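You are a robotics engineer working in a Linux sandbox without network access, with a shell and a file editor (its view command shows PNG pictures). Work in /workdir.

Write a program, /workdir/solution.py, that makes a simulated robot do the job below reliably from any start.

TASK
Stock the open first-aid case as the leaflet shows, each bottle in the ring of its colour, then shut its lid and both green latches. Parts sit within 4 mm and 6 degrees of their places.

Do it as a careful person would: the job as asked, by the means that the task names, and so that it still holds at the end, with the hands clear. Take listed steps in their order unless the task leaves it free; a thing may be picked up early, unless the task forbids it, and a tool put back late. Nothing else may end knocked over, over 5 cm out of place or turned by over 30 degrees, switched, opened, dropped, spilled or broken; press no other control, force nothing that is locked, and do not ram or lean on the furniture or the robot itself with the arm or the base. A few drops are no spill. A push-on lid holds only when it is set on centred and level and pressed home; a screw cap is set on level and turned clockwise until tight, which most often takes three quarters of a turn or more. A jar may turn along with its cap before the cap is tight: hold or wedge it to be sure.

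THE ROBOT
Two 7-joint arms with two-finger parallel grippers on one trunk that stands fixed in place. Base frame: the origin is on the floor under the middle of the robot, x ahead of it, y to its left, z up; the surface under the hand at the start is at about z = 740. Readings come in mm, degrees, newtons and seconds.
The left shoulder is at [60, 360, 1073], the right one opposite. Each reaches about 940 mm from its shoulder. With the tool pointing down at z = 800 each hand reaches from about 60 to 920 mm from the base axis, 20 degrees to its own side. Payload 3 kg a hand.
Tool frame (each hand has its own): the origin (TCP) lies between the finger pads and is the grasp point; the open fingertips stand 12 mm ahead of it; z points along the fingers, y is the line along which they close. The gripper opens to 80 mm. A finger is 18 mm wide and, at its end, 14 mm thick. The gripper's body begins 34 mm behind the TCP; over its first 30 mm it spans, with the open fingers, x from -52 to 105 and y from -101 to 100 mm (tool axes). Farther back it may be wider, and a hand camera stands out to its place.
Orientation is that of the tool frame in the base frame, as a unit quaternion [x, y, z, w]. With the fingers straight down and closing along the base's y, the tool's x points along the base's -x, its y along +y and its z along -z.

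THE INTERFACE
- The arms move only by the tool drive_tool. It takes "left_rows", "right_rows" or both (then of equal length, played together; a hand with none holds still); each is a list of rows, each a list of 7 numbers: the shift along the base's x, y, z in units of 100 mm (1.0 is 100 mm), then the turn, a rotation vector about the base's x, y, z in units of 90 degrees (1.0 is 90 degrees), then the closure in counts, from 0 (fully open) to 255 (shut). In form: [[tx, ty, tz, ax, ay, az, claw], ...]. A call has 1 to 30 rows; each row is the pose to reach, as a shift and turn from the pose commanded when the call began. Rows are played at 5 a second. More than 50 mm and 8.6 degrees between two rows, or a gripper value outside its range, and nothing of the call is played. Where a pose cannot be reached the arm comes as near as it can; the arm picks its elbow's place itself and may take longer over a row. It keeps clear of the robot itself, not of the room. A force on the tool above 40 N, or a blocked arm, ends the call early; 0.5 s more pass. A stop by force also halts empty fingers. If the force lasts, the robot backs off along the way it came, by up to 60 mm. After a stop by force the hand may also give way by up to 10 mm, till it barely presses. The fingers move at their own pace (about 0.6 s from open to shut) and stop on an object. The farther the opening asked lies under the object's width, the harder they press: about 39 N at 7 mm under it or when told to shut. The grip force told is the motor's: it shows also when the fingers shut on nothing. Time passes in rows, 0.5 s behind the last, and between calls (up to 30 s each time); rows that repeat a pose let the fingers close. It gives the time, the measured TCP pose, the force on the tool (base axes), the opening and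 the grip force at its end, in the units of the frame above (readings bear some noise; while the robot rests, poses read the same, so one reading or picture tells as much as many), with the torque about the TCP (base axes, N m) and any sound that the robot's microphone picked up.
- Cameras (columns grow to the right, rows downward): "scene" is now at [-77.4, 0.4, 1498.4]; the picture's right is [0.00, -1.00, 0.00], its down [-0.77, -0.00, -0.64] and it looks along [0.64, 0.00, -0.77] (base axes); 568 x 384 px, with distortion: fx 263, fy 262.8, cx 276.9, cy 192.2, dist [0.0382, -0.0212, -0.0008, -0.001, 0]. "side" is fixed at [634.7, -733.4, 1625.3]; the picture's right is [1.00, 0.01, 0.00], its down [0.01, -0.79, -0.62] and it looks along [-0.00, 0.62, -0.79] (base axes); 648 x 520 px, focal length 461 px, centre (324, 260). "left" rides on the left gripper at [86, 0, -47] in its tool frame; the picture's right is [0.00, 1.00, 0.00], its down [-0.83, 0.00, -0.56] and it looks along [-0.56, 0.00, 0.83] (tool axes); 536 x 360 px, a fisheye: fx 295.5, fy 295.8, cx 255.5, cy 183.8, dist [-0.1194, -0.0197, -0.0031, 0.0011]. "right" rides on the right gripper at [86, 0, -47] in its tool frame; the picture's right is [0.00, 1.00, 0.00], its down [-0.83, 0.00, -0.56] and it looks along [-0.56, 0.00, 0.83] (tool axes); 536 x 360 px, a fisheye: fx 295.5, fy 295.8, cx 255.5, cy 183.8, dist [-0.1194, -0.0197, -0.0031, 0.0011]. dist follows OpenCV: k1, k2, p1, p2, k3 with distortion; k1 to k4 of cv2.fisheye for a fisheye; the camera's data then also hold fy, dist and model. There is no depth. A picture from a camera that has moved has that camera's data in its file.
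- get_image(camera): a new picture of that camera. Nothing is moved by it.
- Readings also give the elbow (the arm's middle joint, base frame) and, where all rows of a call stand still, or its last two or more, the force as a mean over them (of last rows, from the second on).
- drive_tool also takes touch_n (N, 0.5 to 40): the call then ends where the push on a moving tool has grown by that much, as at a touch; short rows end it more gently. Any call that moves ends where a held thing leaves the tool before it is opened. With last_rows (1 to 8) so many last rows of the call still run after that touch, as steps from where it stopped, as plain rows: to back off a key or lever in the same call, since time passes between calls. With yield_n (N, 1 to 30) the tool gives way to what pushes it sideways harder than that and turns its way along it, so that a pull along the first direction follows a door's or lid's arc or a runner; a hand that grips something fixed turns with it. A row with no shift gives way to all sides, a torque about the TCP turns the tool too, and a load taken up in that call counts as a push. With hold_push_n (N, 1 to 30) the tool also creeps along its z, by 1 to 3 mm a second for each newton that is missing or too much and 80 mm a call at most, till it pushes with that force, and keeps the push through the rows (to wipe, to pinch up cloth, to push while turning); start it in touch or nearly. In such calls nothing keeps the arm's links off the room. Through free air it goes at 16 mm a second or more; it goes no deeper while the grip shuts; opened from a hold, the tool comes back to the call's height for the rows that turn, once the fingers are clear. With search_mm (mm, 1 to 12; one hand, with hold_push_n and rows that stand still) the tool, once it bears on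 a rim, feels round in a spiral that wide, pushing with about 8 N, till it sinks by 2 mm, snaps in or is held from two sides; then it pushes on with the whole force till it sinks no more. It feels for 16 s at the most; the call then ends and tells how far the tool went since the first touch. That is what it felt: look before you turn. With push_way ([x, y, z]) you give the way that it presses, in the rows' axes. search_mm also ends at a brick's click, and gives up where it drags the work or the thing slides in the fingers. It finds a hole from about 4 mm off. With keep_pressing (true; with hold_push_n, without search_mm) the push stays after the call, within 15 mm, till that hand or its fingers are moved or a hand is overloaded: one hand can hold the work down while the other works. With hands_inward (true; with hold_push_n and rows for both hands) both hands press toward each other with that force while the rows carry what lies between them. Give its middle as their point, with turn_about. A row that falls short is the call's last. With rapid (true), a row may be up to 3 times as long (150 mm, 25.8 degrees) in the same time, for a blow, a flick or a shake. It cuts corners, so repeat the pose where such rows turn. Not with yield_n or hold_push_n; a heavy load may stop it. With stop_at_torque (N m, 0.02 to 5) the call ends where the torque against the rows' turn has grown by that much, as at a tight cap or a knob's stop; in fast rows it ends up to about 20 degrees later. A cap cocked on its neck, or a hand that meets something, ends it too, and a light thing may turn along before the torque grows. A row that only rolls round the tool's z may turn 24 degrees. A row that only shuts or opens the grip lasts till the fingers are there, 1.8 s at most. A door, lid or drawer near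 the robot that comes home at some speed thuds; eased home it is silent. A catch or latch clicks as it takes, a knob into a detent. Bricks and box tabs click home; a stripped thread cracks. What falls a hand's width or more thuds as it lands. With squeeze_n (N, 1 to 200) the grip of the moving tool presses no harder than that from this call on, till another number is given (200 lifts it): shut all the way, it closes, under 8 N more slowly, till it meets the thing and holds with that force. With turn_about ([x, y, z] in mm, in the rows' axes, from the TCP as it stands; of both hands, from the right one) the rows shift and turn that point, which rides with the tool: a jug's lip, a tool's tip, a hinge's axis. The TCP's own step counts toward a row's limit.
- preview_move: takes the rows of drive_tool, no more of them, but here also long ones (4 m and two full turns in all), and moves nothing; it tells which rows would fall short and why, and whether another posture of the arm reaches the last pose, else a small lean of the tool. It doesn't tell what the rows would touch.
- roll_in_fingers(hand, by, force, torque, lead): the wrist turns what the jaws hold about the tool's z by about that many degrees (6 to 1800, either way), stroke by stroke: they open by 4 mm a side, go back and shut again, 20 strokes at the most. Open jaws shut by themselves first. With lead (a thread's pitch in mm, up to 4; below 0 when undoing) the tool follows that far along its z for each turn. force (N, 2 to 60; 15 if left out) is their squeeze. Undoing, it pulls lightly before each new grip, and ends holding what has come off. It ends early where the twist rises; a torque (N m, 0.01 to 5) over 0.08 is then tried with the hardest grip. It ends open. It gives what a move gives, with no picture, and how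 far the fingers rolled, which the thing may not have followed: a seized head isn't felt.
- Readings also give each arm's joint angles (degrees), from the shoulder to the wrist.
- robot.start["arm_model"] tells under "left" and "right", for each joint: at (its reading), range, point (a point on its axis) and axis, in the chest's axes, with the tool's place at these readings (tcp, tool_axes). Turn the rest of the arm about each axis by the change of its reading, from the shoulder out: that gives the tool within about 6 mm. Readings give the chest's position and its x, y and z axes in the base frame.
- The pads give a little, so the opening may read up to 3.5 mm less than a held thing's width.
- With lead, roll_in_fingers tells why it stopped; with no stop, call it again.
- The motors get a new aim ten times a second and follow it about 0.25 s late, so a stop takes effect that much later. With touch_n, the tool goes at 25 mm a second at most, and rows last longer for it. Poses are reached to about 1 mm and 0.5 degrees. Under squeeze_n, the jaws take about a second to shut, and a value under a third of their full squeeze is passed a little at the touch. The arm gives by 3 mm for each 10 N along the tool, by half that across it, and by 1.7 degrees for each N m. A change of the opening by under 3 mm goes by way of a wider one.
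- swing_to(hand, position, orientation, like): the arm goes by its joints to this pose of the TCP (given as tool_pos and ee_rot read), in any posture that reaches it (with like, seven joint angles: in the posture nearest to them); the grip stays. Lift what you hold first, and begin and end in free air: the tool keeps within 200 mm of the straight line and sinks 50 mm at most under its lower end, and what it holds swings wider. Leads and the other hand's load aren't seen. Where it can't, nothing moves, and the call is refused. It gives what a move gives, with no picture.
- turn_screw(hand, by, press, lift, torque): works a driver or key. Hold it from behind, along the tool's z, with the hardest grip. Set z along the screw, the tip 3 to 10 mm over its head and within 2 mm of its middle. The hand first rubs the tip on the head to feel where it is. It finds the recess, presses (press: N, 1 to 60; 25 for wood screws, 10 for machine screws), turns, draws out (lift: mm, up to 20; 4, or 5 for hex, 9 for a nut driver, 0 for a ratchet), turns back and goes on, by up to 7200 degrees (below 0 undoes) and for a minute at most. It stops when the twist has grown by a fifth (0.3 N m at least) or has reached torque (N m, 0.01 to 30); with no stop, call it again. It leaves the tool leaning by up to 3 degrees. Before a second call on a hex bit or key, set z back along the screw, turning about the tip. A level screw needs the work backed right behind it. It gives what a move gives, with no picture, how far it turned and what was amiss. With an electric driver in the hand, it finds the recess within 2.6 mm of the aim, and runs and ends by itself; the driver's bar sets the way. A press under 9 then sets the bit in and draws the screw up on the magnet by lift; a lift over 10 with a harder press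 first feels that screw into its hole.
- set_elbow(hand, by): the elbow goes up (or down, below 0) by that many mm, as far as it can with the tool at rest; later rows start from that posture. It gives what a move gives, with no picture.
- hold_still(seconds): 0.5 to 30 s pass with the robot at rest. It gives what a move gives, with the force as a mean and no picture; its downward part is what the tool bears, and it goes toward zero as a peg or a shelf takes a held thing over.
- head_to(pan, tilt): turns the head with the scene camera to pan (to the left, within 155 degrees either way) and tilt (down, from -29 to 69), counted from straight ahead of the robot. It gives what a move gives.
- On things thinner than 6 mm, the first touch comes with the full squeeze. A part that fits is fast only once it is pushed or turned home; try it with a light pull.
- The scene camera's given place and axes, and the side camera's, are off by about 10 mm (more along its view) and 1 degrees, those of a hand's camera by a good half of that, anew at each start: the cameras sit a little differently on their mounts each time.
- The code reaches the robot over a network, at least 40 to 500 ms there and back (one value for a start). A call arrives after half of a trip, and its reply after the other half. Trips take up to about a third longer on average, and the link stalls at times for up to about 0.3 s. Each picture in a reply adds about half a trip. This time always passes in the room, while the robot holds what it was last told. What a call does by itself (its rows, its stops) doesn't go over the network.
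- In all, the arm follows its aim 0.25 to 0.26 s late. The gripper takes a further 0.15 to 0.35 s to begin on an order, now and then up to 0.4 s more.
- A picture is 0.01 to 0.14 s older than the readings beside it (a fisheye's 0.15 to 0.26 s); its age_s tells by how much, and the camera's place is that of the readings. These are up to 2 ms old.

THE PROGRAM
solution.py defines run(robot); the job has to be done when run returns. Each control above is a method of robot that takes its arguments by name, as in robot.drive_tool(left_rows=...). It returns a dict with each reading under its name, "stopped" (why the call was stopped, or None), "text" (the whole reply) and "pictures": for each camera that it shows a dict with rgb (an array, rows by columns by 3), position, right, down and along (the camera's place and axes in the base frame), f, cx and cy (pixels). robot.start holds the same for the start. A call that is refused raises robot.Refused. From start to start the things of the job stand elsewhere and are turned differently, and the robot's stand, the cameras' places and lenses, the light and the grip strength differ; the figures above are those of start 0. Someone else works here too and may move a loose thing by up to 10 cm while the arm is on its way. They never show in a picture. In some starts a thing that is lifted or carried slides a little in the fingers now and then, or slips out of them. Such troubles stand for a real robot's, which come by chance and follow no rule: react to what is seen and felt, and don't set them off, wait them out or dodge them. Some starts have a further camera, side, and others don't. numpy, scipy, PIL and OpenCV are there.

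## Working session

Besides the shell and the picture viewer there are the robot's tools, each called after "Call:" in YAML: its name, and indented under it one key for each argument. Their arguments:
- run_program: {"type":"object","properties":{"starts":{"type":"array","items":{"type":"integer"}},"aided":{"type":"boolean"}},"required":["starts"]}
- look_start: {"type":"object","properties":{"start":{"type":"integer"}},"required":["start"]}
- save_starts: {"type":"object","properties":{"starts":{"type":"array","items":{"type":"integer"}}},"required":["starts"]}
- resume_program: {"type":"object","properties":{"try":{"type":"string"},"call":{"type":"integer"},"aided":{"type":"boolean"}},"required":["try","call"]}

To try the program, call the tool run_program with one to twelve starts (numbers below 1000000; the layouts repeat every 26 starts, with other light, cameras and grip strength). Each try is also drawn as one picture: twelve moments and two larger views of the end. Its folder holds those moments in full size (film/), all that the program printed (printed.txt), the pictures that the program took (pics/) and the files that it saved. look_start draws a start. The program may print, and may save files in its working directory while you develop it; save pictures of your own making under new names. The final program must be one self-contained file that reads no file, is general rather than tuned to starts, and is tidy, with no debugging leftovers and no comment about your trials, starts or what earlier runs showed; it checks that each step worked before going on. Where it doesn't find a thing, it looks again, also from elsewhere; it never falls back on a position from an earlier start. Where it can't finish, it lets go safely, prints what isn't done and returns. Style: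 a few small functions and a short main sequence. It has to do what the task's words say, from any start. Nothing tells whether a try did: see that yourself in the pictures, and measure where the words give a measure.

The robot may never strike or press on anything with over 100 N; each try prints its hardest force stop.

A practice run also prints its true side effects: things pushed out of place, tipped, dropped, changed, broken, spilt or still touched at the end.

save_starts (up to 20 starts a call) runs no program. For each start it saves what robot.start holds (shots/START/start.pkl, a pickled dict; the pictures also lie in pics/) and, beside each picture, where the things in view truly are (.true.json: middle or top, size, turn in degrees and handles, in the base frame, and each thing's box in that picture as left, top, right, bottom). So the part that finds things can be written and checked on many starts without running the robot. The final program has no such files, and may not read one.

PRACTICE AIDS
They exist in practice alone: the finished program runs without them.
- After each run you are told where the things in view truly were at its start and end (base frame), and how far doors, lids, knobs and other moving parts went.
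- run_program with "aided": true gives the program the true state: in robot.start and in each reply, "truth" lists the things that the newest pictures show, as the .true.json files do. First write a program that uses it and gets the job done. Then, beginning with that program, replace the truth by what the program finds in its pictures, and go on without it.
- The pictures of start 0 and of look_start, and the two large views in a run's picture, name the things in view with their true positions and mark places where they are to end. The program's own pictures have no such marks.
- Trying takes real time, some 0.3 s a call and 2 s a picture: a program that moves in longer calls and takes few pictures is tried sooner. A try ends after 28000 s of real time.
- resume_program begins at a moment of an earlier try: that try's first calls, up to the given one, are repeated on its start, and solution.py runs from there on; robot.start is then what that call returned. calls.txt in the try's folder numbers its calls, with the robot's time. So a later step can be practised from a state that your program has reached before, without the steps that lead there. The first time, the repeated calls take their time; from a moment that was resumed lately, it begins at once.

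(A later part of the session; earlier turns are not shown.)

```bash
cd /workdir && cat src/h_world.py src/k_stock.py
```

```text
# ---------------------------------------------------------------- knowing where things are

HINGE, LATCH_PIVOT = shift(0, 90, 75), shift(0, -180.7, 17.8)
WALL_GAP = 16
TABLE_LOOKS = [(450, -360, 0, 85), (800, -360, 0, 68), (830, -70, 20, 57), (640, -400, -80, 75)]


class World:
    """Both arms, and all that has been seen on the table."""

    def __init__(self, robot):
        self.arms = left, right = Arm(robot, "left"), Arm(robot, "right")
        left.other, right.other = right, left
        self.case, self.rack = Part("case", CASE), Part("rack", RACK)
        self.lid = Part("lid", LID, base=self.case)
        self.latches = [Part("latch", LATCH, base=self.lid) for _ in SIDES]
        self.steps = leaflet_steps(self.case)
        self.items = sum(self.steps, [])
        self.tray = self.items[-1].host
        self.furniture = np.zeros((0, 3))
        self.worktop = WORKTOP
        self.lid_angle, self.latch_angles = np.inf, [np.inf, np.inf]

    def set_lid(self, lid_angle, latch_angles):
        self.lid_angle, self.latch_angles = float(lid_angle), list(latch_angles)
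        self.lid.offset = HINGE @ turn(x=-lid_angle)
        for latch, side, latch_angle in zip(self.latches, SIDES, latch_angles):
            latch.offset = shift(80 * side) @ LATCH_PIVOT @ turn(x=-latch_angle)

    def solids(self, *but):
        """The parts that hide what is behind them."""
        parts = [self.case, self.rack, *self.latches, *[item for item in self.items if not item.lost]]
        return [part for part in parts if part.offset is not None and part not in but]

    def stand_in(self, part):
        """A copy of a part to fit to pictures, and the parts that may hide it. The rims of the case and of the
        tray in it are so close and alike that both count as one."""
        guess, whole = copy(part), part is self.case is self.tray.base and self.tray.miss()[0] < 4
        guess.shape = CASE_WITH_TRAY if whole else part.shape
        return guess, self.solids(part, *[self.tray][:int(whole)])

    def kit(self):
        """The case and all that moves along with it."""
        return [self.case, self.lid, *self.latches, *[item for item in self.items if isinstance(item.base, Part)]]

    def kit_shape(self):
        """How the case and all that moves along with it look from above."""
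        shape, inward, kit = copy(CASE), inv(self.case.pose), self.kit()
        skin = np.vstack([part.skin for part in kit])
        bare = ~np.any([part.hides(self.case.middle + UP * 600, skin) for part in kit if part is not self.lid], axis=0)
        shape.skin = moved(inward, skin)[bare]
        shape.normals = np.vstack([part.shape.normals @ (inward @ part.pose)[:3, :3].T for part in kit])[bare]
        shape.colours = np.concatenate([part.shape.colours for part in kit])[bare]
        return shape

    @contextmanager
    def supposing(self, pose, lid_angle=None):
        """For planning as if the case stood at another pose, or its lid at another angle."""
        actual, self.case.pose = (self.case.pose, self.lid_angle), pose
        self.set_lid(self.lid_angle if lid_angle is None else lid_angle, self.latch_angles)
        try:
            yield
        finally:
            self.case.pose = actual[0]
            self.set_lid(actual[1], self.latch_angles)

    def space(self, arm, *but):
        parts = self.solids(arm.held, *but) + [self.lid] * (self.lid.offset is not None and self.lid not in but)
        return Space(arm, np.vstack([self.furniture] + [part.skin for part in parts]))

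    def on_table(self, spots, margin=0):
        return ((spots[..., :2] > self.worktop[0] + margin) & (spots[..., :2] < self.worktop[1] - margin)).all(-1)

    def in_case(self, point, margin=0):
        return bool((abs(moved(inv(self.case.pose), point)[:2]) < np.add((138, 83), margin)).all())

    def carrier(self):
        """The arm that holds something, if one does."""
        return next((arm for arm in self.arms if arm.held), None)

    def arms_for(self, point):
        return sorted(self.arms, key=lambda arm: norm(arm.chain.shoulder - point))


def park(world, arm):
    if abs(arm.posture - arm.parked).max() > 10:
        travel(world.space(arm), arm.parked)


def looks_at(world, arm, sights):
    """Pictures from those of some sights that the arm can get to; each is a point, a yaw, a dip and a distance."""
    views = []
    park(world, arm.other)
    if arm.claw and not arm.held:
        arm.jaws(80)
    for target, yaw, dip, distance in sights:
        poses = [arm.looking(np.array(target), yaw + aside, dip - flatter, distance + back) for aside, back, flatter
                 in product((0, 25, -25), (0, 70, 150), (0, 12, 24))]
        try:
            go_to(world.space(arm), poses)
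            views.append(arm.look())
        except Trouble:
            continue
    return views


def rating(part, views, others, freedom=FLAT, axes=np.eye(3)):
    """Fits a part to the pictures, and tells how well its edges and colours agree with them."""
    return refine(part, views, others, freedom, axes) * agreement(part, views, others)


def greenness(views, points):
    """How green the pictures are at each row of points."""
    total, count = 0, 1e-6
    for view in views:
        pixels = view.project(points)
        red, green, blue = np.moveaxis(sample(view.rgb, pixels) / view.arm.white + 0.04, -1, 0)
        seen = sample(view.open, pixels)
        total, count = total + (np.clip(np.log(green / np.maximum(red, blue)), 0, 0.3) * seen).sum(-1), count + seen.sum(-1)
    return total / count / 0.3


def find_lid(world, views):
    """Reads the angles of the lid and its latches off their green, and tells how much of it there was."""
    lids, flaps = np.arange(0, 125.0), np.arange(0, 125.0, 3)
    flap = np.array(list(product((-18, 0, 18), [0], spread(-38, -2, 6))))
    flap = np.array([[moved(shift(80 * side) @ LATCH_PIVOT @ turn(x=-by), flap) for by in flaps] for side in SIDES])
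    poses = [world.case.pose @ HINGE @ turn(x=-by) for by in lids]
    rims = greenness(views, np.array([moved(pose, LID_RIM.rims[::3, :3]) for pose in poses]))
    latches = greenness(views, np.array([moved(pose, flap) for pose in poses]))
    scores = 2 * rims + latches.max(2).mean(1)
    world.set_lid(lids[scores.argmax()], [np.median(flaps[(row >= row.max() * 0.97) & (abs(flaps - flaps[row.argmax()]) < 25)])
                                          if row.max() > 0.25 else min(last, 65)
                                          for row, last in zip(latches[scores.argmax()], world.latch_angles)])
    return scores.max()


def find_case(world, views):
    """Finds the case anywhere on the table. Its lid tells its back from its front."""
    case, found = world.case, []
    for case.pose in ColourMap(views, WORKTOP).guesses(CASE, np.eye(4), np.arange(0, 180, 4), lambda spots: world.on_table(spots, 100), 12):
        share = refine(case, views, [], FLAT * 2.5)
        for case.pose in [case.pose @ twin for twin in TWO_WAYS]:
            found.append((share * find_lid(world, views), case.pose))
    score, case.pose = max(found, key=lambda guess: guess[0])
    find_lid(world, views)
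    return score


def case_sights(world, arm):
    return [(world.case.middle, yaw * arm.mirror, dip, 400) for yaw, dip in ((-70, 80), (10, 62), (100, 70))]


def meet_the_case(world):
    """Finds the case, and calibrates the hands' cameras on it. Gives the pictures taken."""
    views = []
    for arm in world.arms:
        arm.move(shift(z=max(TABLE + 440 - arm.pose[2, 3], 0)) @ arm.pose)
    for x, yaw, enough in ((540, 55, 0.3), (600, 0, 0.25), (450, 100, 0.15)):
        for arm in world.arms:
            views += looks_at(world, arm, [((x, 30, TABLE), yaw * arm.mirror, 64, 590)])
            own = [view for view in views if view.arm is arm]
            arm.white = usual_colour(own, table_grid([(300, -500), (900, 500)], cell=15), []) * WHITE_OVER_WOOD
            find_pads(own)
        if find_case(world, views) > enough:
            break
    else:
        raise Trouble("the case is nowhere to be seen")
    for arm in world.arms[::-1]:
        views += looks_at(world, arm, case_sights(world, arm) + table_sights(arm))
        own = [view for view in views if view.arm is arm]
        floor = moved(world.case.pose, table_grid([(-110, -55), (110, 55)], 4 - TABLE, 8))
        arm.white = usual_colour(own, floor, [world.case, world.lid])
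        find_pads(own)
    refine(world.case, views, [], FLAT * 1.5)
    if calibrate(views, [world.case], (8, 6, 5, 4, 3, 3, 2, 2, 1.5, 1.5)) < 0.35:
        raise Trouble("the cameras could not be calibrated")
    find_lid(world, views)
    world.case.lost = False
    return views


def table_sights(arm, aside=0):
    return [((x, y * arm.mirror, TABLE), (yaw + aside) * arm.mirror, dip, 420 / np.sin(np.radians(dip)))
            for x, y, yaw, dip in TABLE_LOOKS]


def tried(world, views, shape, pose, freedom, axes):
    """The rating of a shape near a guessed pose, and the pose that fits best there."""
    part, others = Part("guess", shape, pose), [world.case, *world.latches]
    return rating(part, nearest_views(views, part.middle, others + [world.lid]), others, freedom, axes), part.pose


def candidates(world, colours, shape, lies, is_round):
    """The ratings and poses of the places where a shape may lie, best first."""
    found = []
    for lie in lies:
        yaws = np.zeros(1) if is_round and abs(lie[2, 2]) > 0.5 else np.arange(0, 360, 6)
        freedom = FLAT * np.r_[0.8 + abs(lie[:2, :3]) @ shape.size / 70, 1, 1, 1, 1.2 if len(yaws) > 1 else 0.001]
        found += [tried(world, colours.views, shape, pose, freedom, (pose @ inv(lie))[:3, :3])
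                  for pose in colours.guesses(shape, lie, yaws, world.on_table, 6)]
    return sorted(found, key=lambda guess: -guess[0])


def is_taken(world, item, pose):
    """Whether something other than its hosts is known to be where an item would be."""
    points = moved(pose, item.shape.skin[::7])
    return any((part.shape.distance(moved(inv(part.pose), points)) < (-1 if part in (item.host, world.case) else 3)).mean() > 0.3
               for part in world.solids(item))


def find_items(world, colours, items, upright, enough):
    """Seeks lost items in a colour map, large ones first."""
    for item in sorted(items, key=lambda item: -norm(item.shape.size)):
        for score, pose in candidates(world, colours, item.shape, item.lies[:1 if upright else None], item.round):
            if score > enough and not is_taken(world, item, pose) and not world.in_case(pose[:3, 3]):
                item.base, item.pose, item.lost = None, pose, False
                break


def levelled(world, item, pose):
    """The pose next to another in which an item lies level, and whether that rests it on the table or the case's floor."""
    ups = [*np.eye(3), *-np.eye(3)] + [unit(pose[2, :3] * [1, 1, 0])] * item.round
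    up = pose[:3, :3] @ max(ups, key=lambda up: up @ pose[2, :3])
    part = Part("guess", item.shape, pose)
    part.nudge(np.r_[0, 0, 0, unit(np.cross(up, UP)) * angle(up, UP)])
    gap = part.skin[:, 2].min() - TABLE - 4 * world.in_case(part.middle)
    return (shift(z=-gap) @ part.pose, True) if gap < 8 else (part.pose, False)


def locate(world, item, views, centre):
    """Seeks a lost item near a point: where it was, at its seat, on the table, and wherever else it may have fallen."""
    def fit(pose, freedom, bonus):
        part = Part("guess", item.shape, pose)
        score = track(part, views, others, freedom) * agreement(part, views, others) ** 0.5
        return score * bonus * (not is_taken(world, item, part.pose)), part.pose

    others, colours = world.solids(item), ColourMap(views, centre[:2] + [[-200], [200]], [world.case])
    fits = [fit(pose, FLAT, 1.25) for _, pose in candidates(world, colours, item.shape, item.lies, item.round)[:3]
            if not world.in_case(pose[:3, 3])]
    fits += [fit(item.pose, FLAT / 3, 1.25), fit(item.host.pose @ item.seat, FLAT / 3, 1.25 * world.in_case(centre, 60))]
    if max(score for score, _ in fits) < 0.7:
        for pose in Hunt(views, item.shape, others).guesses(shift(*centre + UP * 25), (80, 80, 35, 120, 120, 120), np.eye(3), 8):
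            fits.append(fit(fit(pose, LOOSE * 1.5, 1)[1], LOOSE, 1))
            pose, grounded = levelled(world, item, fits[-1][1])
            fits.append(fit(pose, FLAT + [0, 0, 4 * (not grounded), 0, 0, 0], 1.12))
    score, pose = max(fits, key=lambda fit: fit[0])
    if score > 0.4 - 0.04 * min(item.searches, 2):
        item.base, item.lost = None, False
        item.pose = max((pose @ twin for twin in item.twins), key=lambda pose: pose[2, 2].round(3))
        if world.in_case(item.middle):
            item.put_on(item.host if item.miss()[0] < 40 else world.case)
        item.check_seat()
    log("seek", item, views, item.lost, score, moved(pose, item.shape.middle) - centre, item.tilt, item.seated)


def find_rack(world, colours, enough):
    """Finds the rack with its dividers, taking care not to mistake one of them for the other."""
    _, pose = candidates(world, colours, FULL_RACK, ONE_WAY, False)[0]
    score, pose = max((tried(world, colours.views, FULL_RACK, pose @ shift(x, y) @ twin, FLAT * [3, 1, 1, 1, 1, 1], pose[:3, :3])
                       for x, y, twin in product((0, 25, -25), (0, 50, -50), TWO_WAYS)), key=lambda guess: guess[0])
    if score > enough:
        world.rack.pose = pose
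        for divider, side in zip(world.items, SIDES):
            divider.pose, divider.lost = pose @ shift(0, 25 * side, 6), False


def blobs(mask, width):
    """A mask without what is narrower than a width."""
    return cv2.morphologyEx(mask.astype(np.uint8), cv2.MORPH_OPEN, np.ones((int(width / CELL) | 1,) * 2))


def map_worktop(world, colours):
    wood = table_grid(WORKTOP)[blobs(colours.layer("wood", 0) > 0.25, 40) > 0, :2]
    world.worktop = np.array([wood.min(0), wood.max(0)])


def map_furniture(world, colours):
    """Takes the table's far and left ends for walls, and all else on it that is neither wood nor known for heaps."""
    spots, (far, left) = table_grid(WORKTOP), world.worktop[1] + WALL_GAP
    heights = spread(TABLE, TABLE + 800, 16)
    walls = [*product([far], spread(WORKTOP[0, 1], left, 16), heights[:30]), *product(spread(0, far, 16), [left], heights)]
    known = cKDTree(np.vstack([part.skin for part in world.solids() + [world.lid]])[:, :2])
    unknown = known.query(spots[..., :2], distance_upper_bound=16)[0] > 15
    strange = 1 - blobs(1 - blobs((colours.layer("wood", 0) < 0.1) & unknown & (spots[..., 0] > 320), 24), 50)
    tops = np.clip((distance_transform_edt(strange, (CELL, CELL * 5)) - CELL) * 1.75, 46, 280)
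    heaps = (spots + tops[..., None] * UP)[::2, ::2][strange[::2, ::2] > 0]
    heaps = heaps[(heaps[:, :2] < world.worktop[1] - 8).all(1)]
    world.furniture = np.vstack([walls, heaps, heaps - UP * 15, heaps - UP * 30])


def take_stock(world, views):
    """Finds everything on the table."""
    colours = ColourMap(views, WORKTOP, [world.case, world.lid])
    map_worktop(world, colours)
    find_rack(world, colours, 0.2)
    find_items(world, colours, world.items[2:], True, 0.15)
    map_furniture(world, colours)


# ---------------------------------------------------------------- stocking the case

def seek_case(world):
    """Finds the case again, with what is in it, from new sides each time."""
    case, aside = world.case, (0, 35, -35)[world.case.searches % 3]
    views = [view for arm in world.arms if not arm.held for view in looks_at(world, arm, [
        (case.middle, (yaw + aside) * arm.mirror, 68, 500) for yaw in (-40, 25, 90)])]
    case.searches += 1
    if views:
        last, colours, found = case.pose, ColourMap(views, case.middle[:2] + [[-330], [330]]), []
        for case.pose in [last, *colours.guesses(world.kit_shape(), np.eye(4), yaw_of(last) + np.arange(-48, 49, 4), world.on_table, 3)]:
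            found.append((rating(case, views, world.solids(case), FLAT * 2), case.pose))
        score, pose = max(found, key=lambda guess: guess[0])
        case.pose, case.lost = (pose, False) if score > 0.2 else (last, True)
        log("seek", case, views, score, step_to(last, pose))


def sights_round(world, arm, point, aside):
    """Four sights of a point from as many sides, where nothing of the case hides it."""
    toward = np.degrees(np.arctan2(*(point - arm.chain.shoulder)[1::-1]))
    sights = [(point, toward + aside + yaw, dip, 330) for yaw, dip in zip(range(-110, 111, 10), cycle((55, 66, 78)))]
    eyes = [(arm.looking(*sight) @ arm.mount)[:3, 3] for sight in sights]
    sights = [sight for sight, eye in zip(sights, eyes)
              if not any(part.hides(eye, point[None] + UP * 20)[0] for part in (world.case, world.lid))] or sights
    return [sights[index] for index in np.unique(np.linspace(0, len(sights) - 1, 4).astype(int))]


def seek(world, items):
    """Looks for lost items: first where they last were, then all over the table; from new sides each time."""
    for item in [item for item in items if item.offset is not None]:
        centre = np.r_[item.middle[:2], TABLE + 25]
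        arm = world.arms_for(centre)[0]
        views = looks_at(world, arm, sights_round(world, arm, centre, (0, 25, -25)[item.searches % 3]))
        if any(in_sight(world, world.case, view) for view in views):
            spot(world, world.case, views)
        if views:
            locate(world, item, views, centre)
    if any(item.lost for item in items):
        aside = (40, -40, 0)[items[0].searches % 3]
        views = [view for arm in world.arms for view in looks_at(world, arm, table_sights(arm, aside))]
        colours = ColourMap(views, WORKTOP, [world.case, world.lid])
        if world.rack.offset is None:
            find_rack(world, colours, 0.25)
        find_items(world, colours, [item for item in items if item.lost], False, 0.15)
        log("sweep", items[0], views, [item.name for item in items if item.lost])
    for item in items:
        item.searches = (item.searches + 1) * item.lost


def fetch(world, items, choice):
    """Picks up the first of some items that there is a way to by a choice of grips. Tells whether there was one."""
    for bound, rank, item in product((HOPELESS,) if choice is any_grips else (18, 45), (0, 1), items):
        arm = world.arms_for(item.middle)[rank]
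        space = world.space(arm, item)
        plan = plan_fetch(space, item, *choice(space, item), choice is direct_grips, bound)
        if plan:
            log("plan", item, [], arm.side, choice.__name__[:-6], plan[1].cost, plan[0].pose[:3, 3])
            park(world, arm.other)
            pick_up(world, arm, item, *plan)
            return True
    return False


def make_way(world, suits, fixed=()):
    """Slides the case to a stand that suits, or sets aside a thing that keeps it from that."""
    plan = suits and plan_way(world, suits, fixed)
    if plan:
        in_the_way, goal, arm, approach = plan
        log("way", world.case, [], [item.name for item in in_the_way], step_to(world.case.pose, goal))
        if not in_the_way:
            park(world, arm.other)
            slide_case(world, goal, arm, approach)
        elif fetch(world, in_the_way, proper_grips):
            own = moved(inv(world.case.pose), np.vstack([world.case.skin, world.lid.skin])[::20])
            set_aside(world, world.carrier(), [moved(pose, own) for pose in slide_path(world.case.pose, goal)])
    return bool(plan)


def near_seat(item):
    """Whether an item is a pack that only needs to be drawn onto its seat."""
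    return item.shape in (CARTON, WIPES) and item.base is item.host and item.tilt < 4 and item.offset[2, 3] < 7 and item.miss()[0] < 25


def shove_steps(world, item):
    """The steps by which an item that lies flat may be drawn: onto its seat, into the middle of the case, or nearer the robot."""
    upright = abs(item.pose[2, :3]) > 0.99
    if item.round or item.shoves > 3 or item.skin[:, 2].min() > TABLE + 7 or not upright.any() or item.shape.size[~upright].min() < 25:
        return []
    if near_seat(item):
        return [min((step_to(item.pose, item.host.pose @ item.seat @ twin) for twin in item.twins), key=norm) * [1, 1, 0, 0, 0, 1]]
    if item.base:
        steps = [-world.case.pose[:3, 0] * np.clip(moved(inv(world.case.pose), item.middle)[0], -40, 40)]
    else:
        inward = unit((world.arms_for(item.middle)[0].chain.shoulder - item.middle) * [1, 1, 0])
        steps = [unit((world.case.middle - item.middle) * [1, 1, 0]) * 45] + [moved(turn(z=yaw), inward) * 45 for yaw in (0, 35, -35)]
    tree, body = world.space(world.arms[0], item).tree, item.skin[item.skin[:, 2] > item.skin[:, 2].min() + 2.5]
    return [np.r_[step, 0, 0, 0] for step in steps if norm(step) > 10 and tree.query(body + step)[0].min() > (0 if item.base else 6)][:2]


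def shove(world, items):
    """Draws the first of some items that can be to a better place. Tells whether there was one."""
    return any(drag(world, arm, item, step) for item in items for step in shove_steps(world, item) for arm in world.arms_for(item.middle))


def review(world):
    """Looks into the case from above with both hands, and measures it and the items in sight anew."""
    views = [view for arm in world.arms for view in looks_at(world, arm, [
        (world.case.middle, yaw_of(world.case.pose) + 90 + 35 * arm.mirror, 78, 350)])]
    world.case.lost = not spot(world, world.case, views)
    if world.case.lost:
        raise Trouble("the case is not where it was")
    for item in world.items:
        if item.seated and any(in_sight(world, item, view) for view in views):
            guess, others = world.stand_in(item)
            score = track(guess, views, others, flat_freedom(item)) * agreement(guess, views, others) ** 0.5
            log("review", item, views, score, guess.miss())
            if score < 0.2 or guess.miss()[0] > (3.2 if near_seat(item) else 6):
                item.pose, item.seated, item.lost = guess.pose, False, score < 0.2 or not near_seat(item)


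def deliver(world, arm, waiting):
    """Puts the held item in if its turn has come and the grip suits. Else it is set aside for a better grip,
    or changes hands if it cannot be stood up."""
    item = arm.held
    park(world, arm.other)
    approach = item in waiting and item.tries < 2 and plan_place(world.space(arm), item, item.grip, item.host.pose, item.berths)
    handover = not approach and not stances(item, item.grip) and plan_handover(world, arm)
    if approach:
        put_in(world, arm, approach)
    elif handover:
        hand_over(world, arm, *handover)
    else:
        set_aside(world, arm)


def get_at(world, items):
    """Does the simplest thing that brings one of some items nearer to its seat. Tells whether there was any."""
    return (shove(world, filter(near_seat, items)) or fetch(world, items, direct_grips)
            or fetch(world, items, proper_grips) or fetch(world, [item for item in items if item.tilt > 10], any_grips)
            or shove(world, items) or make_way(world, access_test(world, items), items) or fetch(world, items, any_grips))


def advance(world, waiting):
    """Takes one step toward stocking some waiting items. What lies astray in the case comes first."""
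    lost, found = [item for item in world.items if item.lost], [item for item in waiting if not item.lost]
    astray = [item for item in found if item.base]
    if world.carrier():
        deliver(world, world.carrier(), waiting)
    elif any(item.searches == 0 for item in lost):
        seek(world, lost)
    elif not (get_at(world, astray) or get_at(world, [item for item in found if item not in astray])):
        for item in found:
            item.lost = True
        seek(world, lost + found)
        raise Trouble(f"the {waiting[0].name} cannot be found or got at")
```

```bash
cd /workdir && cat src/e_view.py src/m_main.py src/l_shut.py; cat rp.py ed.py
```

```text
# ---------------------------------------------------------------- measuring in pictures

def sample(image, pixels, way=cv2.INTER_LINEAR):
    """The image's values at an array of pixels."""
    flat = pixels.reshape(-1, 2).astype(np.float32)
    grid = np.resize(flat, (len(flat) // 1000 + 1, 1000, 2)) if len(flat) else np.zeros((1, 1, 2), np.float32)
    values = cv2.remap(image, grid, None, way, borderMode=cv2.BORDER_REPLICATE)
    return values.reshape(-1, *image.shape[2:])[:len(flat)].reshape(*pixels.shape[:-1], *image.shape[2:])


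class View:
    """A picture from a hand's camera."""

    def __init__(self, picture, arm):
        self.arm, self.rgb = arm, picture["rgb"].astype(np.float32)
        self.focal, self.centre = np.array([picture["f"], picture["fy"]]), np.array([picture["cx"], picture["cy"]])
        self.bulge = np.r_[1, picture["dist"]][::-1]
        axes = np.transpose([picture["right"], picture["down"], picture["along"]])
        self.tool = arm.pose.copy()
        self.tool[:3, :3] = Rotation.from_matrix(axes @ CAMERA[:3, :3].T).as_matrix()
        self.usable = np.zeros(self.rgb.shape[:2], np.float32)
        cv2.circle(self.usable[4:-4, 4:-4], (self.centre - 4).astype(int), 250, 1, -1)
        self.open = self.usable.copy()
        self.cover(self.tool, finger_boxes(arm.width))
        if moved(inv(self.tool @ arm.mount), arm.other.pose[:3, 3])[2] > 120:
            self.cover(arm.other.pose, np.r_[finger_boxes(arm.other.width), HAND_BOXES, [CAMERA_BOX]])

    def cover(self, pose, boxes):
        """Takes what some boxes hide out of the open part of the picture."""
        for box in boxes + np.tile([-2.0, 2.0], 3):
            corners = self.project(moved(pose, list(product(*box.reshape(3, 2)))))
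            cv2.fillConvexPoly(self.open, cv2.convexHull(corners.astype(np.int32)), 0)

    @property
    def eye(self):
        return (self.tool @ self.arm.mount)[:3, 3]

    def project(self, points):
        local = moved(inv(self.tool @ self.arm.mount), points)
        aside = np.hypot(local[..., 0], local[..., 1]) + 1e-9
        slant = np.minimum(np.arctan2(aside, local[..., 2]), 1.35)
        return local[..., :2] * (slant * np.polyval(self.bulge, slant ** 2) / aside)[..., None] * self.focal + self.centre

    def sees(self, points, parts):
        seen = sample(self.open, self.project(points)) > 0.99
        for part in parts:
            seen[seen] = ~part.hides(self.eye, points[seen])
        return seen

    def edges(self, part, others):
        """The points of the part's edges that are in sight, and their directions, in the part's frame."""
        known = part.base is self.arm and part.imprint
        points, directions = known or part.shape.edges(moved(inv(part.pose), self.eye))
        seen = self.sees(moved(part.pose, points), others if known else [part, *others])
        return points[seen], directions[seen]

    def imprint(self, part, others):
        """Like edges, but just as this picture shows them, print and all."""
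        facing = (unit(moved(inv(part.pose), self.eye) - part.shape.skin) * part.shape.normals).sum(1)
        seen = self.sees(part.skin, [part, *others]) & (facing > 0.35)
        skin, normals = part.shape.skin[seen], part.shape.normals[seen]
        level = unit(np.cross(normals, (0.01, 0, 1)))
        groups = self.edges(part, others), (skin, level), (skin, np.cross(normals, level))
        points, directions = map(np.vstack, zip(*groups))
        _, slopes, places, weights = self.match(part.pose, (points, directions), 4)
        points = points + slopes * (places / (slopes ** 2).sum(1))[:, None] @ part.pose[:3, :3]
        return points[weights > 0.6], directions[weights > 0.6]

    def profiles(self, pose, edges, reach):
        """Reads the picture across a model's edges. Gives the model's points, how many pixels each moves across
        its edge for a step along each axis, and for each half pixel the strength and place of an edge there."""
        points = moved(pose, edges[0])
        pixels = self.project(points)
        slopes = (self.project(points[:, None] + np.eye(3) * 0.01) - pixels[:, None]) / 0.01
        along = unit(np.einsum("ni,nij->nj", edges[1] @ pose[:3, :3].T, slopes))
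        across = along[:, ::-1] * [1, -1]
        offsets = np.arange(-reach - 1, reach + 1.01, 0.5)
        strips = pixels[:, None] + across[:, None] * offsets[:, None] + np.multiply.outer([-1.2, 0, 1.2], along[:, None])
        colours = sample(self.rgb, strips, cv2.INTER_CUBIC).mean(0)
        steps = norm(colours[:, 2:] - colours[:, :-2], axis=2) / (colours[:, 1:-1].mean(2) + 30)
        before, here, after = steps[:, :-2], steps[:, 1:-1], steps[:, 2:]
        places = offsets[2:-2] + np.clip((after - before) / (2 * here - before - after + 1e-6), -1, 1) / 4
        peaks = np.where((here >= before) & (here > after), here, 0) * sample(self.usable, pixels)[:, None]
        return points, np.einsum("nij,nj->ni", slopes, across), peaks, places

    def match(self, pose, edges, reach):
        """Like profiles, but ends with the place of the likeliest edge for each point, and how sure that is."""
        points, slopes, peaks, places = self.profiles(pose, edges, reach)
        best = np.arange(len(points)), (np.sqrt(peaks) * np.exp(-(places / reach) ** 2)).argmax(1)
        return points, slopes, places[best], sureness(peaks[best])


def sureness(strength):
    return strength ** 2 / (strength ** 2 + 0.07 ** 2)


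def leverage(points, slopes, pivot):
    """How far edge points move in the picture for each component of a step about a pivot."""
    return np.c_[slopes, np.radians(np.cross(points - pivot, slopes))]


def robust_step(rows, misses, weights, scale, stiffness, rest):
    """The step that best cancels the misses, drawn toward rest by a stiffness matrix."""
    step = np.zeros(rows.shape[1])
    for _ in range(5):
        weighted = rows.T * (weights / (1 + ((misses - rows @ step) / scale) ** 2))
        step = np.linalg.solve(weighted @ rows + stiffness, weighted @ misses + stiffness @ rest)
    return step


FLAT, LOOSE = np.array([(6, 6, 0.01, 0.005, 0.005, 4), (5, 5, 5, 5, 5, 4)])


def scan(part, views, others, freedom):
    """Tries many steps of the part at once, and takes the one that brings most of its edges onto the pictures'."""
    steps = np.random.default_rng(0).uniform(-1, 1, (1200, 6)) * np.linspace(0, 1, 1200)[:, None] ** 0.2 @ freedom.T
    votes = np.zeros(len(steps))
    for view in views:
        edges = view.edges(part, others)
        points, slopes, peaks, _ = view.profiles(part.pose, [row[::len(row) // 400 + 1] for row in edges], 24)
        if len(points):
            gains = cv2.GaussianBlur(np.pad(sureness(peaks), ((0, 0), (6, 6))), (9, 1), 1.6)
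            columns = np.round(2 * leverage(points, slopes, part.middle) @ steps.T).astype(int) + gains.shape[1] // 2
            votes += np.take_along_axis(gains, columns.clip(0, gains.shape[1] - 1), 1).sum(0)
    part.nudge(steps[votes.argmax()])


def refine(part, views, others, freedom=FLAT, axes=np.eye(3), scans=(1, 0.4)):
    """Moves the part till its edges lie on those in the pictures. Freedom tells about how far it may shift
    along and turn round each of the axes. Gives the share of its edges that were found."""
    freedom, first = np.kron(np.eye(2), axes) * freedom, part.centred
    for share in scans:
        scan(part, views, others, freedom * share)
    edges = [view.edges(part, others) for view in views]
    for reach in (3, 2, 1.5, 1.5):
        points, slopes, misses, weights = map(np.concatenate, zip(
            *[view.match(part.pose, seen, reach) for view, seen in zip(views, edges)]))
        part.nudge(robust_step(leverage(points, slopes, part.middle), misses, weights, reach / 3,
                               inv(freedom @ freedom.T), step_to(part.centred, first)))
    return (weights * (abs(misses) < 0.9)).sum() / (len(weights) + 5)


ANEW, LIKELY_STILL, STILL = [(0.04, 1, ()), (0, 1, (1, 0.4))], [(0.12, 0.03, ()), (0, 1, (1, 0.4))], [(0, 0.02, ())]


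def track(part, views, others, freedom=FLAT, axes=np.eye(3), tries=ANEW):
    """Like refine, for a part that may well be where it was. Takes the best of some tries,
    each with a head start, a share of the freedom, and its scans."""
    first, fits = part.pose, []
    for bonus, leash, scans in tries:
        part.pose = first
        fits.append((refine(part, views, others, freedom * leash, axes, scans), bonus, part.pose))
    share, _, part.pose = max(fits, key=lambda fit: fit[0] + fit[1])
    return share


def pad_edges(outward=0.0):
    """Points on or beside the sharp edges of the open finger pads, and their directions, in the tool frame."""
    ends = np.array([[(8.6, 42, 10), (8.6, 48.5, 10)], [(8.6, 49.6, -4.5), (8.6, 49.5, 7)],
                     [(-8.6, 41, -5.3), (-8.6, 45.5, -5.45)]]) + np.array([[UP], [(0, 1, 0)], [-UP]]) * outward
    ends = np.r_[ends, ends * [1, -1, 1]]
    return np.vstack([np.linspace(*pair, 10) for pair in ends]), np.repeat(unit(ends[:, 1] - ends[:, 0]), 10, axis=0)


def find_pads(views):
    """Shifts the camera on its hand till the dark finger pads fall where its pictures show them."""
    view, light = views[0], np.log(np.mean([view.rgb for view in views], axis=(0, 3)) + 10)
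    steps = np.array(list(product(spread(-14, 14, 0.8), spread(-14, 14, 0.8), spread(-28, 28, 2)))) @ CAMERA[:3, :3].T
    inside, outside = (sample(light, view.project(moved(view.tool, pad_edges(way)[0][::3] - steps[:, None])))
                       for way in (-0.7, 0.7))
    view.arm.mount = shift(*steps[np.minimum(outside - inside, 0.6).sum(1).argmax()]) @ view.arm.mount


def calibrate(views, parts, reaches):
    """Finds how the cameras sit on their hands, together with the places of parts seen from many sides.
    Gives the share of the edges that were found."""
    arms = list(dict.fromkeys(view.arm for view in views))
    stiffness = np.diag(np.power(np.r_[np.tile((3, 3, 5, 0.3, 0.3, 0.3), len(arms)), np.tile(FLAT, len(parts))], -2.0))
    for reach in reaches:
        found = []
        for view in views:
            matches = [view.match(part.pose, view.edges(part, parts[:1]), reach) for part in parts]
            matches.append(view.match(view.tool, pad_edges(), 4))
            for index, (points, slopes, misses, weights) in enumerate(matches):
                rows = np.zeros((len(points), len(arms) + len(parts), 6))
                rows[:, arms.index(view.arm)] = -leverage(points, slopes, view.eye) @ np.kron(np.eye(2), view.tool[:3, :3])
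                if index < len(parts):
                    rows[:, len(arms) + index] = leverage(points, slopes, parts[index].pose[:3, 3])
                found.append((rows.reshape(len(points), len(stiffness)), misses, weights))
        rows, misses, weights = map(np.concatenate, zip(*found))
        steps = robust_step(rows, misses, weights, reach / 3, stiffness, np.zeros(len(stiffness))).reshape(-1, 6)
        for arm, step in zip(arms, steps):
            arm.mount = nudged(arm.mount, step)
        for part, step in zip(parts, steps[len(arms):]):
            part.pose = nudged(part.pose, step)
    return (weights * (abs(misses) < 0.9)).mean()


# ---------------------------------------------------------------- the job

def regroup(world):
    """After trouble: notes what has left the fingers, lifts the hands a little and looks round."""
    for arm in world.arms:
        if arm.held and not holds(arm, arm.held.width):
            arm.held.put_on(None)
            arm.held.lost, arm.held = True, None
        if arm.pose[2, 3] < TABLE + 200:
            ways = lifts(world.space(arm), arm.posture)
            arm.drive(arm.chain.tool(ways[1][1][-1]) if ways[1:] else shift(z=25) @ arm.pose, pace=5, touch_n=10)
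            watch_table(world, arm.look())


def undone(world):
    """What is still to do, in words."""
    return ([f"the {item.name} is not in its place" for item in world.items if not item.seated]
            + ["the lid is not shut"] * (world.lid_angle > 2)
            + [f"the {side} latch is not shut" for side, by in zip(("left", "right"), world.latch_angles) if by > 10])


def take_step(world):
    """Does the next thing: stocking in the leaflet's order, then the lid, then the latches."""
    waiting = next(filter(None, ([item for item in step if not item.seated] for step in world.steps)), None)
    if world.case.lost:
        seek_case(world)
    elif waiting:
        advance(world, waiting)
        upcoming = next((item for item in world.items if not item.seated), None)
        if upcoming not in waiting and upcoming in (world.tray, None):
            review(world)
        if upcoming is None:
            look_at_case(world)
    else:
        if world.lid_angle <= 2:
            shut_latch(world, np.argmax(world.latch_angles))
        elif can_shut(world) or not make_way(world, lambda: can_shut(world)):
            lower_lid(world)
        look_at_case(world)


def work(world):
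    """Takes step after step till all is done, or too many have brought nothing."""
    fewest, idle = np.inf, 0
    while undone(world) and idle < 24:
        fewest, idle = (len(undone(world)), 0) if len(undone(world)) < fewest else (fewest, idle + 1)
        try:
            take_step(world)
        except Trouble as trouble:
            log("TROUBLE", world.case, [], str(trouble))
            idle += 1
            regroup(world)


def withdraw(world):
    """Sets down what is still held, and takes both hands away."""
    for arm in sorted(world.arms, key=lambda arm: bool(arm.held)):
        if arm.held:
            set_aside(world, arm)
        park(world, arm)


def run(robot):
    world = World(robot)
    log("world", world, [])
    try:
        take_stock(world, meet_the_case(world))
        log("stock", world.case, [], [item.name for item in world.items if item.lost], world.lid_angle)
        work(world)
        withdraw(world)
    except Trouble as trouble:
        print("Stopped:", trouble)
    print("Not done: " + "; ".join(undone(world)) if undone(world) else "The case is stocked and latched.")


# ---------------------------------------------------------------- shutting the case

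LATCH_WIDTH, FOLDED = 45, -6
FINGERTIP_PATH = [(-17, 45), (-19, -5), (-17, -17), (-9, -23), (-2, -24), (-22, -15), (-25, 50)]


def leaning(best_lean, asides):
    """Costs and turns of the tool in the case's frame, with the fingers leaning toward the hinge; cheapest first."""
    return sorted([(abs(lean - best_lean) / 8 + abs(aside) / 8, turn(y=aside) @ downward(-90, -lean) @ twin)
                   for lean, aside, twin in product(range(0, 61, 5), asides, TWO_WAYS)], key=lambda option: option[0])


def look_at_case(world):
    """Measures the case, its lid and its latches anew from the front."""
    middle = np.mean([part.middle for part in (world.case, *world.latches)], axis=0)
    views = [view for arm in world.arms for view in looks_at(world, arm, [
        (middle, yaw_of(world.case.pose) + 90 + 40 * arm.mirror, 58, 380)])]
    world.case.lost = not spot(world, world.case, views, enough=0.1)
    if world.case.lost:
        raise Trouble("the case is not where it was")
    log("lid", world.case, views, find_lid(world, views), world.lid_angle, np.array(world.latch_angles))
    find_lid(world, views)


def pinch_pose(world, index, lid_angle, hand):
    """Where the tool holds a latch by its sides as the lid comes down. The latch turns outward meanwhile;
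    below a lid angle of zero it folds back."""
    latch_angle = np.interp(lid_angle, (FOLDED, 0, world.lid_angle * 0.75, world.lid_angle), (65, 100, 100, world.latch_angles[index]))
    latch = HINGE @ turn(x=-max(lid_angle, 0)) @ shift(80 * SIDES[index]) @ LATCH_PIVOT @ turn(x=-latch_angle)
    return world.case.pose @ shift(*moved(latch, (0, 0, -25))) @ hand @ shift(z=-3)


def plan_lid(world, arm):
    angles, spaces = np.linspace(world.lid_angle, FOLDED, 8), []
    for lid_angle in angles:
        with world.supposing(world.case.pose, max(lid_angle, 0)):
            spaces.append(world.space(arm, *world.latches).with_hand(pick_opening(LATCH_WIDTH)))
    return plan_stroke(spaces, [(cost, [pinch_pose(world, index, lid_angle, hand) for lid_angle in angles], (index, hand))
                                for cost, hand in leaning(15, [0]) for index in (0, 1)])


def lower_lid(world):
    """Takes the lid by a latch and eases it down."""
    arm, approach = min(((arm, plan_lid(world, arm)) for arm in world.arms), key=lambda plan: plan[1].cost)
    if not approach:
        raise Trouble("the lid cannot be got at")
    index, hand = approach.twin
    park(world, arm.other)
    arm.jaws(pick_opening(LATCH_WIDTH))
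    travel(world.space(arm), approach.postures[0])
    view = arm.look()
    spot(world, world.case, [view], LIKELY_STILL)
    if agreement(world.latches[index], [view], []) < 0.1:
        raise Trouble("the latch is not where it was")
    poses = [pinch_pose(world, index, lid_angle, hand) for lid_angle in np.arange(FOLDED, world.lid_angle, 3)[::-1]]
    arm.move(pinch_pose(world, index, world.lid_angle, hand), pace=5, rest=2, touch_n=4)
    arm.jaws(0, squeeze=6)
    log("pinch", world.case, [view], arm.side, approach.cost, arm.width, agreement(world.latches[index], [view], []))
    if abs(arm.width - LATCH_WIDTH) < 4 and not arm.drive(*poses[:-5], pace=6, touch_n=15):
        arm.drive(*poses[-5:], pace=1.5, touch_n=10)
    log("home", world.case, [], moved(inv(world.case.pose), arm.pose[:3, 3]), arm.width)
    arm.jaws(pick_opening(LATCH_WIDTH))
    arm.move(shift(z=60) @ arm.aim, pace=8)
    find_lid(world, [arm.look()])


def fingertip_poses(world, index, hand):
    """The tool poses that take the fingertips' leading edge round a latch's pivot, and away again."""
    pivot = world.case.pose @ HINGE @ shift(80 * SIDES[index]) @ LATCH_PIVOT
    corners = moved(hand, list(product((-9, 9), (-14, 14), [12])))
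    _, ahead, above = corners[corners[:, 1].argmax()]
    return [pivot @ shift(0, y - ahead, z - above) @ hand for y, z in FINGERTIP_PATH]


def plan_latch(world, arm, index):
    space = world.space(arm, world.latches[index]).with_hand(0)
    return plan_stroke([space] * len(FINGERTIP_PATH), [(cost, fingertip_poses(world, index, hand), hand)
                                                        for cost, hand in leaning(28, (0, 15, -15, 30, -30, 42, -42))])


def can_shut(world):
    """Whether there is a way to lower the lid where the case stands, and then to shut each latch."""
    with world.supposing(world.case.pose, 0):
        latches = all(any(plan_latch(world, arm, index).cost < 10 for arm in world.arms) for index in (0, 1))
    return latches and any(plan_lid(world, arm) for arm in world.arms)


def shut_latch(world, index):
    """Folds a latch down with the fingertips till it snaps over its catch."""
    arm, approach = min(((arm, plan_latch(world, arm, index)) for arm in world.arms), key=lambda plan: plan[1].cost)
    if not approach:
        raise Trouble("a latch cannot be got at")
    park(world, arm.other)
    travel(world.space(arm), approach.postures[0])
    arm.jaws(0)
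    poses = fingertip_poses(world, index, approach.twin)
    arm.move(poses[0], pace=5, touch_n=5)
    stopped = arm.drive(*poses[1:-2], pace=3, rest=2, touch_n=7)
    log("latch", world.case, [], arm.side, approach.cost, bool(stopped), step_to(arm.pose, poses[-3]))
    arm.move(*poses[-2:], pace=8)


from dev import *
class Run:
    def __init__(s,name):
        s.dir=sorted(glob.glob(f'/workdir/runs/*{name}'))[-1];s.d=pickle.load(open(s.dir+'/rec.pkl','rb'));s.rec=s.d['rec']
        s.w=World(types.SimpleNamespace(start=s.d['start']));s.w.furniture=s.d['furniture'];s.w.worktop=s.d['worktop']
        s.parts=[s.w.case,s.w.rack,s.w.lid,*s.w.latches,*s.w.items];s.arms={a.side:a for a in s.w.arms}
    def view(s,m):
        a=s.arms[m['side']];o=a.other;keep=a.pose,a.width,o.pose,o.width;a.pose,a.width=m['pose'],m['width'];o.pose,o.width=m.get('other',(o.pose,o.width));v=View(m['pic'],a);a.pose,a.width,o.pose,o.width=keep;return v
    def at(s,k):
        r=s.rec[k];w=s.w
        for a,(q,T,wd,m,wh) in zip(w.arms,r['arms']): a.posture,a.pose,a.aim,a.width,a.mount,a.white,a.held=q,T,T,wd,m,wh,None
        for p,T,l in zip(s.parts,r['poses'],r['lost']): p.base,p.offset,p.lost=None,T,l
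        for p,b in zip(s.parts,r['bases']):
            if b is not None:
                p.put_on(s.arms[b] if isinstance(b,str) else s.parts[b])
                if isinstance(b,str): s.arms[b].held=p
        w.lid_angle,w.latch_angles=r['lid']
        for it in w.items: it.check_seat()
        return w,s.parts[r['idx']],[s.view(m) for m in r['views']]
    def moves(s,tol=2.5):
        last={}
        for r in s.rec:
            for t in r['truth'] or []:
                if 'roll' in t['name'] or 'gauze' in t['name']: continue
                n=t['name'];c=np.array(t['centre'])
                if n in last and norm(c-last[n])>tol and n.split()[-2] not in r['line'] or n in last and 'case' in n and norm(c-last[n])>tol: print('  ',r['line'][:32],'|',n,c-last[n])
                last[n]=c
import glob
def sub(f,a,b,n=1):
    p=glob.glob(f'/workdir/src/{f}_*.py')[0] if len(f)==1 else f;s=open(p).read()
    assert s.count(a)==n,(f,s.count(a),a[:60])
    open(p,'w').write(s.replace(a,b))
def fun(f,name,new):
    "replace a top-level def"
    import re
    p=glob.glob(f'/workdir/src/{f}_*.py')[0];s=open(p).read()
    m=re.search(r'^def '+name+r'\(.*?(?=^\S|\Z)',s[0:],re.S|re.M) ;i=m.start();m2=re.search(r'\n\n\n(?=\S|\Z)|\n\n\Z|\Z',s[i:])
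    j=i+m2.end();open(p,'w').write(s[:i]+(new.strip('\n')+'\n\n\n' if new.strip() else '')+s[j:])
```

```bash
cd /workdir && grep -n "#6[0-9] \|#7[0-9] \|stopped" runs/027_start30/log.txt | sed -n 1,40p | cut -c1-170; sed -n 1,60p src/f_find.py
```

```text
41:317s stopped: stopped in row 4 (left hand): the force on the tool changed by as much as was asked; the commanded pose now lies on the row's line, as far along as the t
62:442s #60 spot syrup carton 0.66 [0.3 -0.8 -0.0 0.0 0.0 -0.1] err[0.3 -0.3 0.0]
63:450s stopped: stopped in row 8 (left hand): the force on the tool changed by as much as was asked; the commanded pose now lies on the row's line, as far along as the t
64:454s #61 drag syrup carton [-0.0 -45.0 0.0 0.0 0.0 0.0] None
65:458s #62 spot syrup carton 0.31 [3.2 -0.7 -0.0 -0.0 0.0 -0.5] err[2.5 -13.0 0.0]
66:458s #63 plan syrup carton left direct 21.49 [0.0 0.0 41.1]
67:495s #64 spot syrup carton 0.25 [-0.7 0.1 -0.0 -0.0 0.0 -0.2] err[1.8 -12.9 0.0]
68:500s #65 spot syrup carton 0.30 [-0.7 5.6 0.0 -0.0 0.0 0.0] err[1.1 -7.3 0.0]
69:502s stopped: stopped in row 8 (left hand): the force on the tool changed by as much as was asked; the commanded pose now lies on the row's line, as far along as the t
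70:502s #66 TROUBLE case a move was stopped: stopped in row 8 (left hand): the force on the tool changed by as much as was asked; the commanded pose now lies on the row's
71:507s #67 plan syrup carton left direct 21.24 [0.0 0.0 41.1]
72:542s #68 spot syrup carton 0.28 [0.0 0.2 -0.0 -0.0 0.0 0.1] err[1.1 -8.1 0.0]
73:546s #69 spot syrup carton 0.31 [0.0 -0.2 -0.0 -0.0 0.0 0.0] err[1.1 -8.3 0.0]
74:549s stopped: stopped in row 8 (left hand): the force on the tool changed by as much as was asked; the commanded pose now lies on the row's line, as far along as the t
75:549s #70 TROUBLE case a move was stopped: stopped in row 8 (left hand): the force on the tool changed by as much as was asked; the commanded pose now lies on the row's
76:553s #71 plan syrup carton left direct 21.23 [0.0 0.0 41.1]
77:588s #72 spot syrup carton 0.29 [-0.1 0.1 -0.0 -0.0 0.0 -0.1] err[1.1 -8.2 0.0]
78:593s #73 spot syrup carton 0.29 [0.2 0.2 -0.0 -0.0 0.0 -0.0] err[1.3 -7.9 0.0]
79:600s #74 grip syrup carton 50.60 [-0.1 0.5 0.1 -0.1 0.0 -0.1] 140
80:602s #75 drop syrup carton [632.3 526.2 47.8] [475.8 47.1 47.7]
81:607s #76 TROUBLE case dropped syrup carton
82:625s #77 spot case 0.52 [-1.2 3.7 0.0 -0.0 -0.0 -0.0] err[-1.5 4.0 0.2]
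83:625s #78 seek syrup carton False 0.89 [-0.1 0.3 -5.0] 0.00 False err[-0.4 -0.4 0.0]
84:625s #79 plan syrup carton left direct 22.29 [0.0 0.0 41.1]
98:744s stopped: stopped in row 9 (right hand): the force on the tool changed by as much as was asked; the commanded pose now lies on the row's line, as far along as the 
103:768s stopped: stopped in row 9 (right hand): the force on the tool changed by as much as was asked; the commanded pose now lies on the row's line, as far along as the
138:1169s stopped: stopped in row 4 (left hand): the force on the tool changed by as much as was asked; the commanded pose now lies on the row's line, as far along as the
139:1169s #131 TROUBLE case a move was stopped: stopped in row 4 (left hand): the force on the tool changed by as much as was asked; the commanded pose now lies on the ro
144:1186s stopped: stopped in row 4 (left hand): the force on the tool changed by as much as was asked; the commanded pose now lies on the row's line, as far along as the
145:1186s #136 TROUBLE case a move was stopped: stopped in row 4 (left hand): the force on the tool changed by as much as was asked; the commanded pose now lies on the ro
148:1202s stopped: stopped in row 4 (left hand): the force on the tool changed by as much as was asked; the commanded pose now lies on the row's line, as far along as the
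157:1260s stopped: stopped in row 4 (left hand): the force on the tool changed by as much as was asked; the commanded pose now lies on the row's line, as far along as the
184:1386s stopped: stopped in row 7 (right hand): the force on the tool changed by as much as was asked; the commanded pose now lies on the row's line, as far along as th
202:1450s stopped: stopped in row 7 (right hand): the force on the tool changed by as much as was asked; the commanded pose now lies on the row's line, as far along as th
220:1509s stopped: stopped in row 7 (right hand): the force on the tool changed by as much as was asked; the commanded pose now lies on the row's line, as far along as th
238:1568s stopped: stopped in row 7 (right hand): the force on the tool changed by as much as was asked; the commanded pose now lies on the row's line, as far along as th
260:1647s stopped: stopped in row 7 (left hand): the force on the tool changed by as much as was asked; the commanded pose now lies on the row's line, as far along as the
314:1954s stopped: stopped in row 6 (right hand): the force on the tool changed by as much as was asked; the commanded pose now lies on the row's line, as far along as th
# ---------------------------------------------------------------- finding things

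HUES = {                                      # logs of red / green, blue / green and brightness, and their spreads
    "wood": (0.24, -0.41, -0.5, 0.05, 0.07, 0.5), "white": (0.01, -0.01, -0.1, 0.05, 0.07, 0.5),
    "mint": (-0.085, -0.055, -0.3, 0.04, 0.05, 0.6), "green": (-0.6, -0.58, -1.0, 0.25, 0.13, 0.7),
    "teal": (-0.65, -0.02, -1.3, 0.22, 0.1, 0.6), "blue": (-0.3, 0.34, -0.6, 0.22, 0.14, 0.7),
    "yellow": (0.16, -1.2, -0.2, 0.07, 0.4, 0.6), "brown": (0.48, -0.5, -1.3, 0.12, 0.2, 0.45),
    "pink": (0.39, -0.15, -0.6, 0.07, 0.09, 0.6), "beige": (0.14, -0.205, 0.05, 0.03, 0.04, 0.26)}
WHITE_OVER_WOOD = np.array([1.55, 1.88, 2.78])
WORKTOP = np.array([(200, -720), (1080, 760)])
CELL, LAYER = 4.0, 8.0


def table_grid(area, height=0.0, cell=CELL):
    x, y = np.meshgrid(*[np.arange(low, high, cell) for low, high in np.transpose(area)], indexing="ij")
    return np.dstack([x, y, np.full(x.shape, TABLE + height)])


def usual_colour(views, points, others):
    points = points.reshape(-1, 3)
    return np.median(np.vstack([sample(view.rgb, view.project(points[view.sees(points, others)])) for view in views]), axis=0)


def likeness(view, rgb, shaded=False):
    """How much pixels look like each of the named colours, from 0 to 1. In the shade, brightness tells nothing."""
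    logs = np.log(rgb / view.arm.white + 0.04, dtype=np.float32)
    traits = (logs[..., 0] - logs[..., 1], logs[..., 2] - logs[..., 1], logs.max(-1))[:2 if shaded else 3]
    odds = np.stack([(1 + sum(((trait - hue[index]) / hue[index + 3]) ** 2 for index, trait in enumerate(traits)) / 4) ** -4
                     for hue in HUES.values()], axis=-1)
    return odds / (odds.sum(-1, keepdims=True) + 0.002)


def agreement(part, views, others):
    """How well the pictures show the part's colours where they would be in sight, from 0 to 1."""
    shape, stride = part.shape, len(part.shape.skin) // 1500 + 1
    points, normals = moved(part.pose, shape.skin[::stride]), shape.normals[::stride] @ part.pose[:3, :3].T
    expected = shape.colours[::stride, None] == np.array(list(HUES))
    alike, areas = np.zeros(len(HUES)), np.full(len(HUES), 1e-9)
    for view in views:
        facing = (unit(view.eye - points) * normals).sum(1) - 0.2
        seen = facing > 0
        seen[seen] = view.sees(points[seen], [part, *others])
        shown = likeness(view, sample(view.rgb, view.project(points[seen])), norm(view.eye - part.middle) < 250)
        alike += facing[seen] @ (expected[seen] * shown)
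        areas += facing[seen] @ expected[seen]
    return np.exp(np.average(np.log(alike / areas + 0.01), weights=np.sqrt(areas)))


class ColourMap:
    """For each spot over an area of the table, how much the pictures agree that it has a colour."""

    def __init__(self, views, area, screens=()):
        self.views, self.area, self.layers = views, area, {}
        self.stacks = [(likeness(view, view.rgb) * 255).astype(np.uint8) for view in views]
        self.trusts = [view.open.copy() for view in views]
        for (view, trust), part in product(zip(views, self.trusts), screens):
            hull = cv2.convexHull(view.project(moved(part.pose, part.shape.rims[:, :3])).astype(np.int32))
            trust *= cv2.fillConvexPoly(np.ones_like(trust), hull, 0.03)

    def layer(self, colour, level):
```

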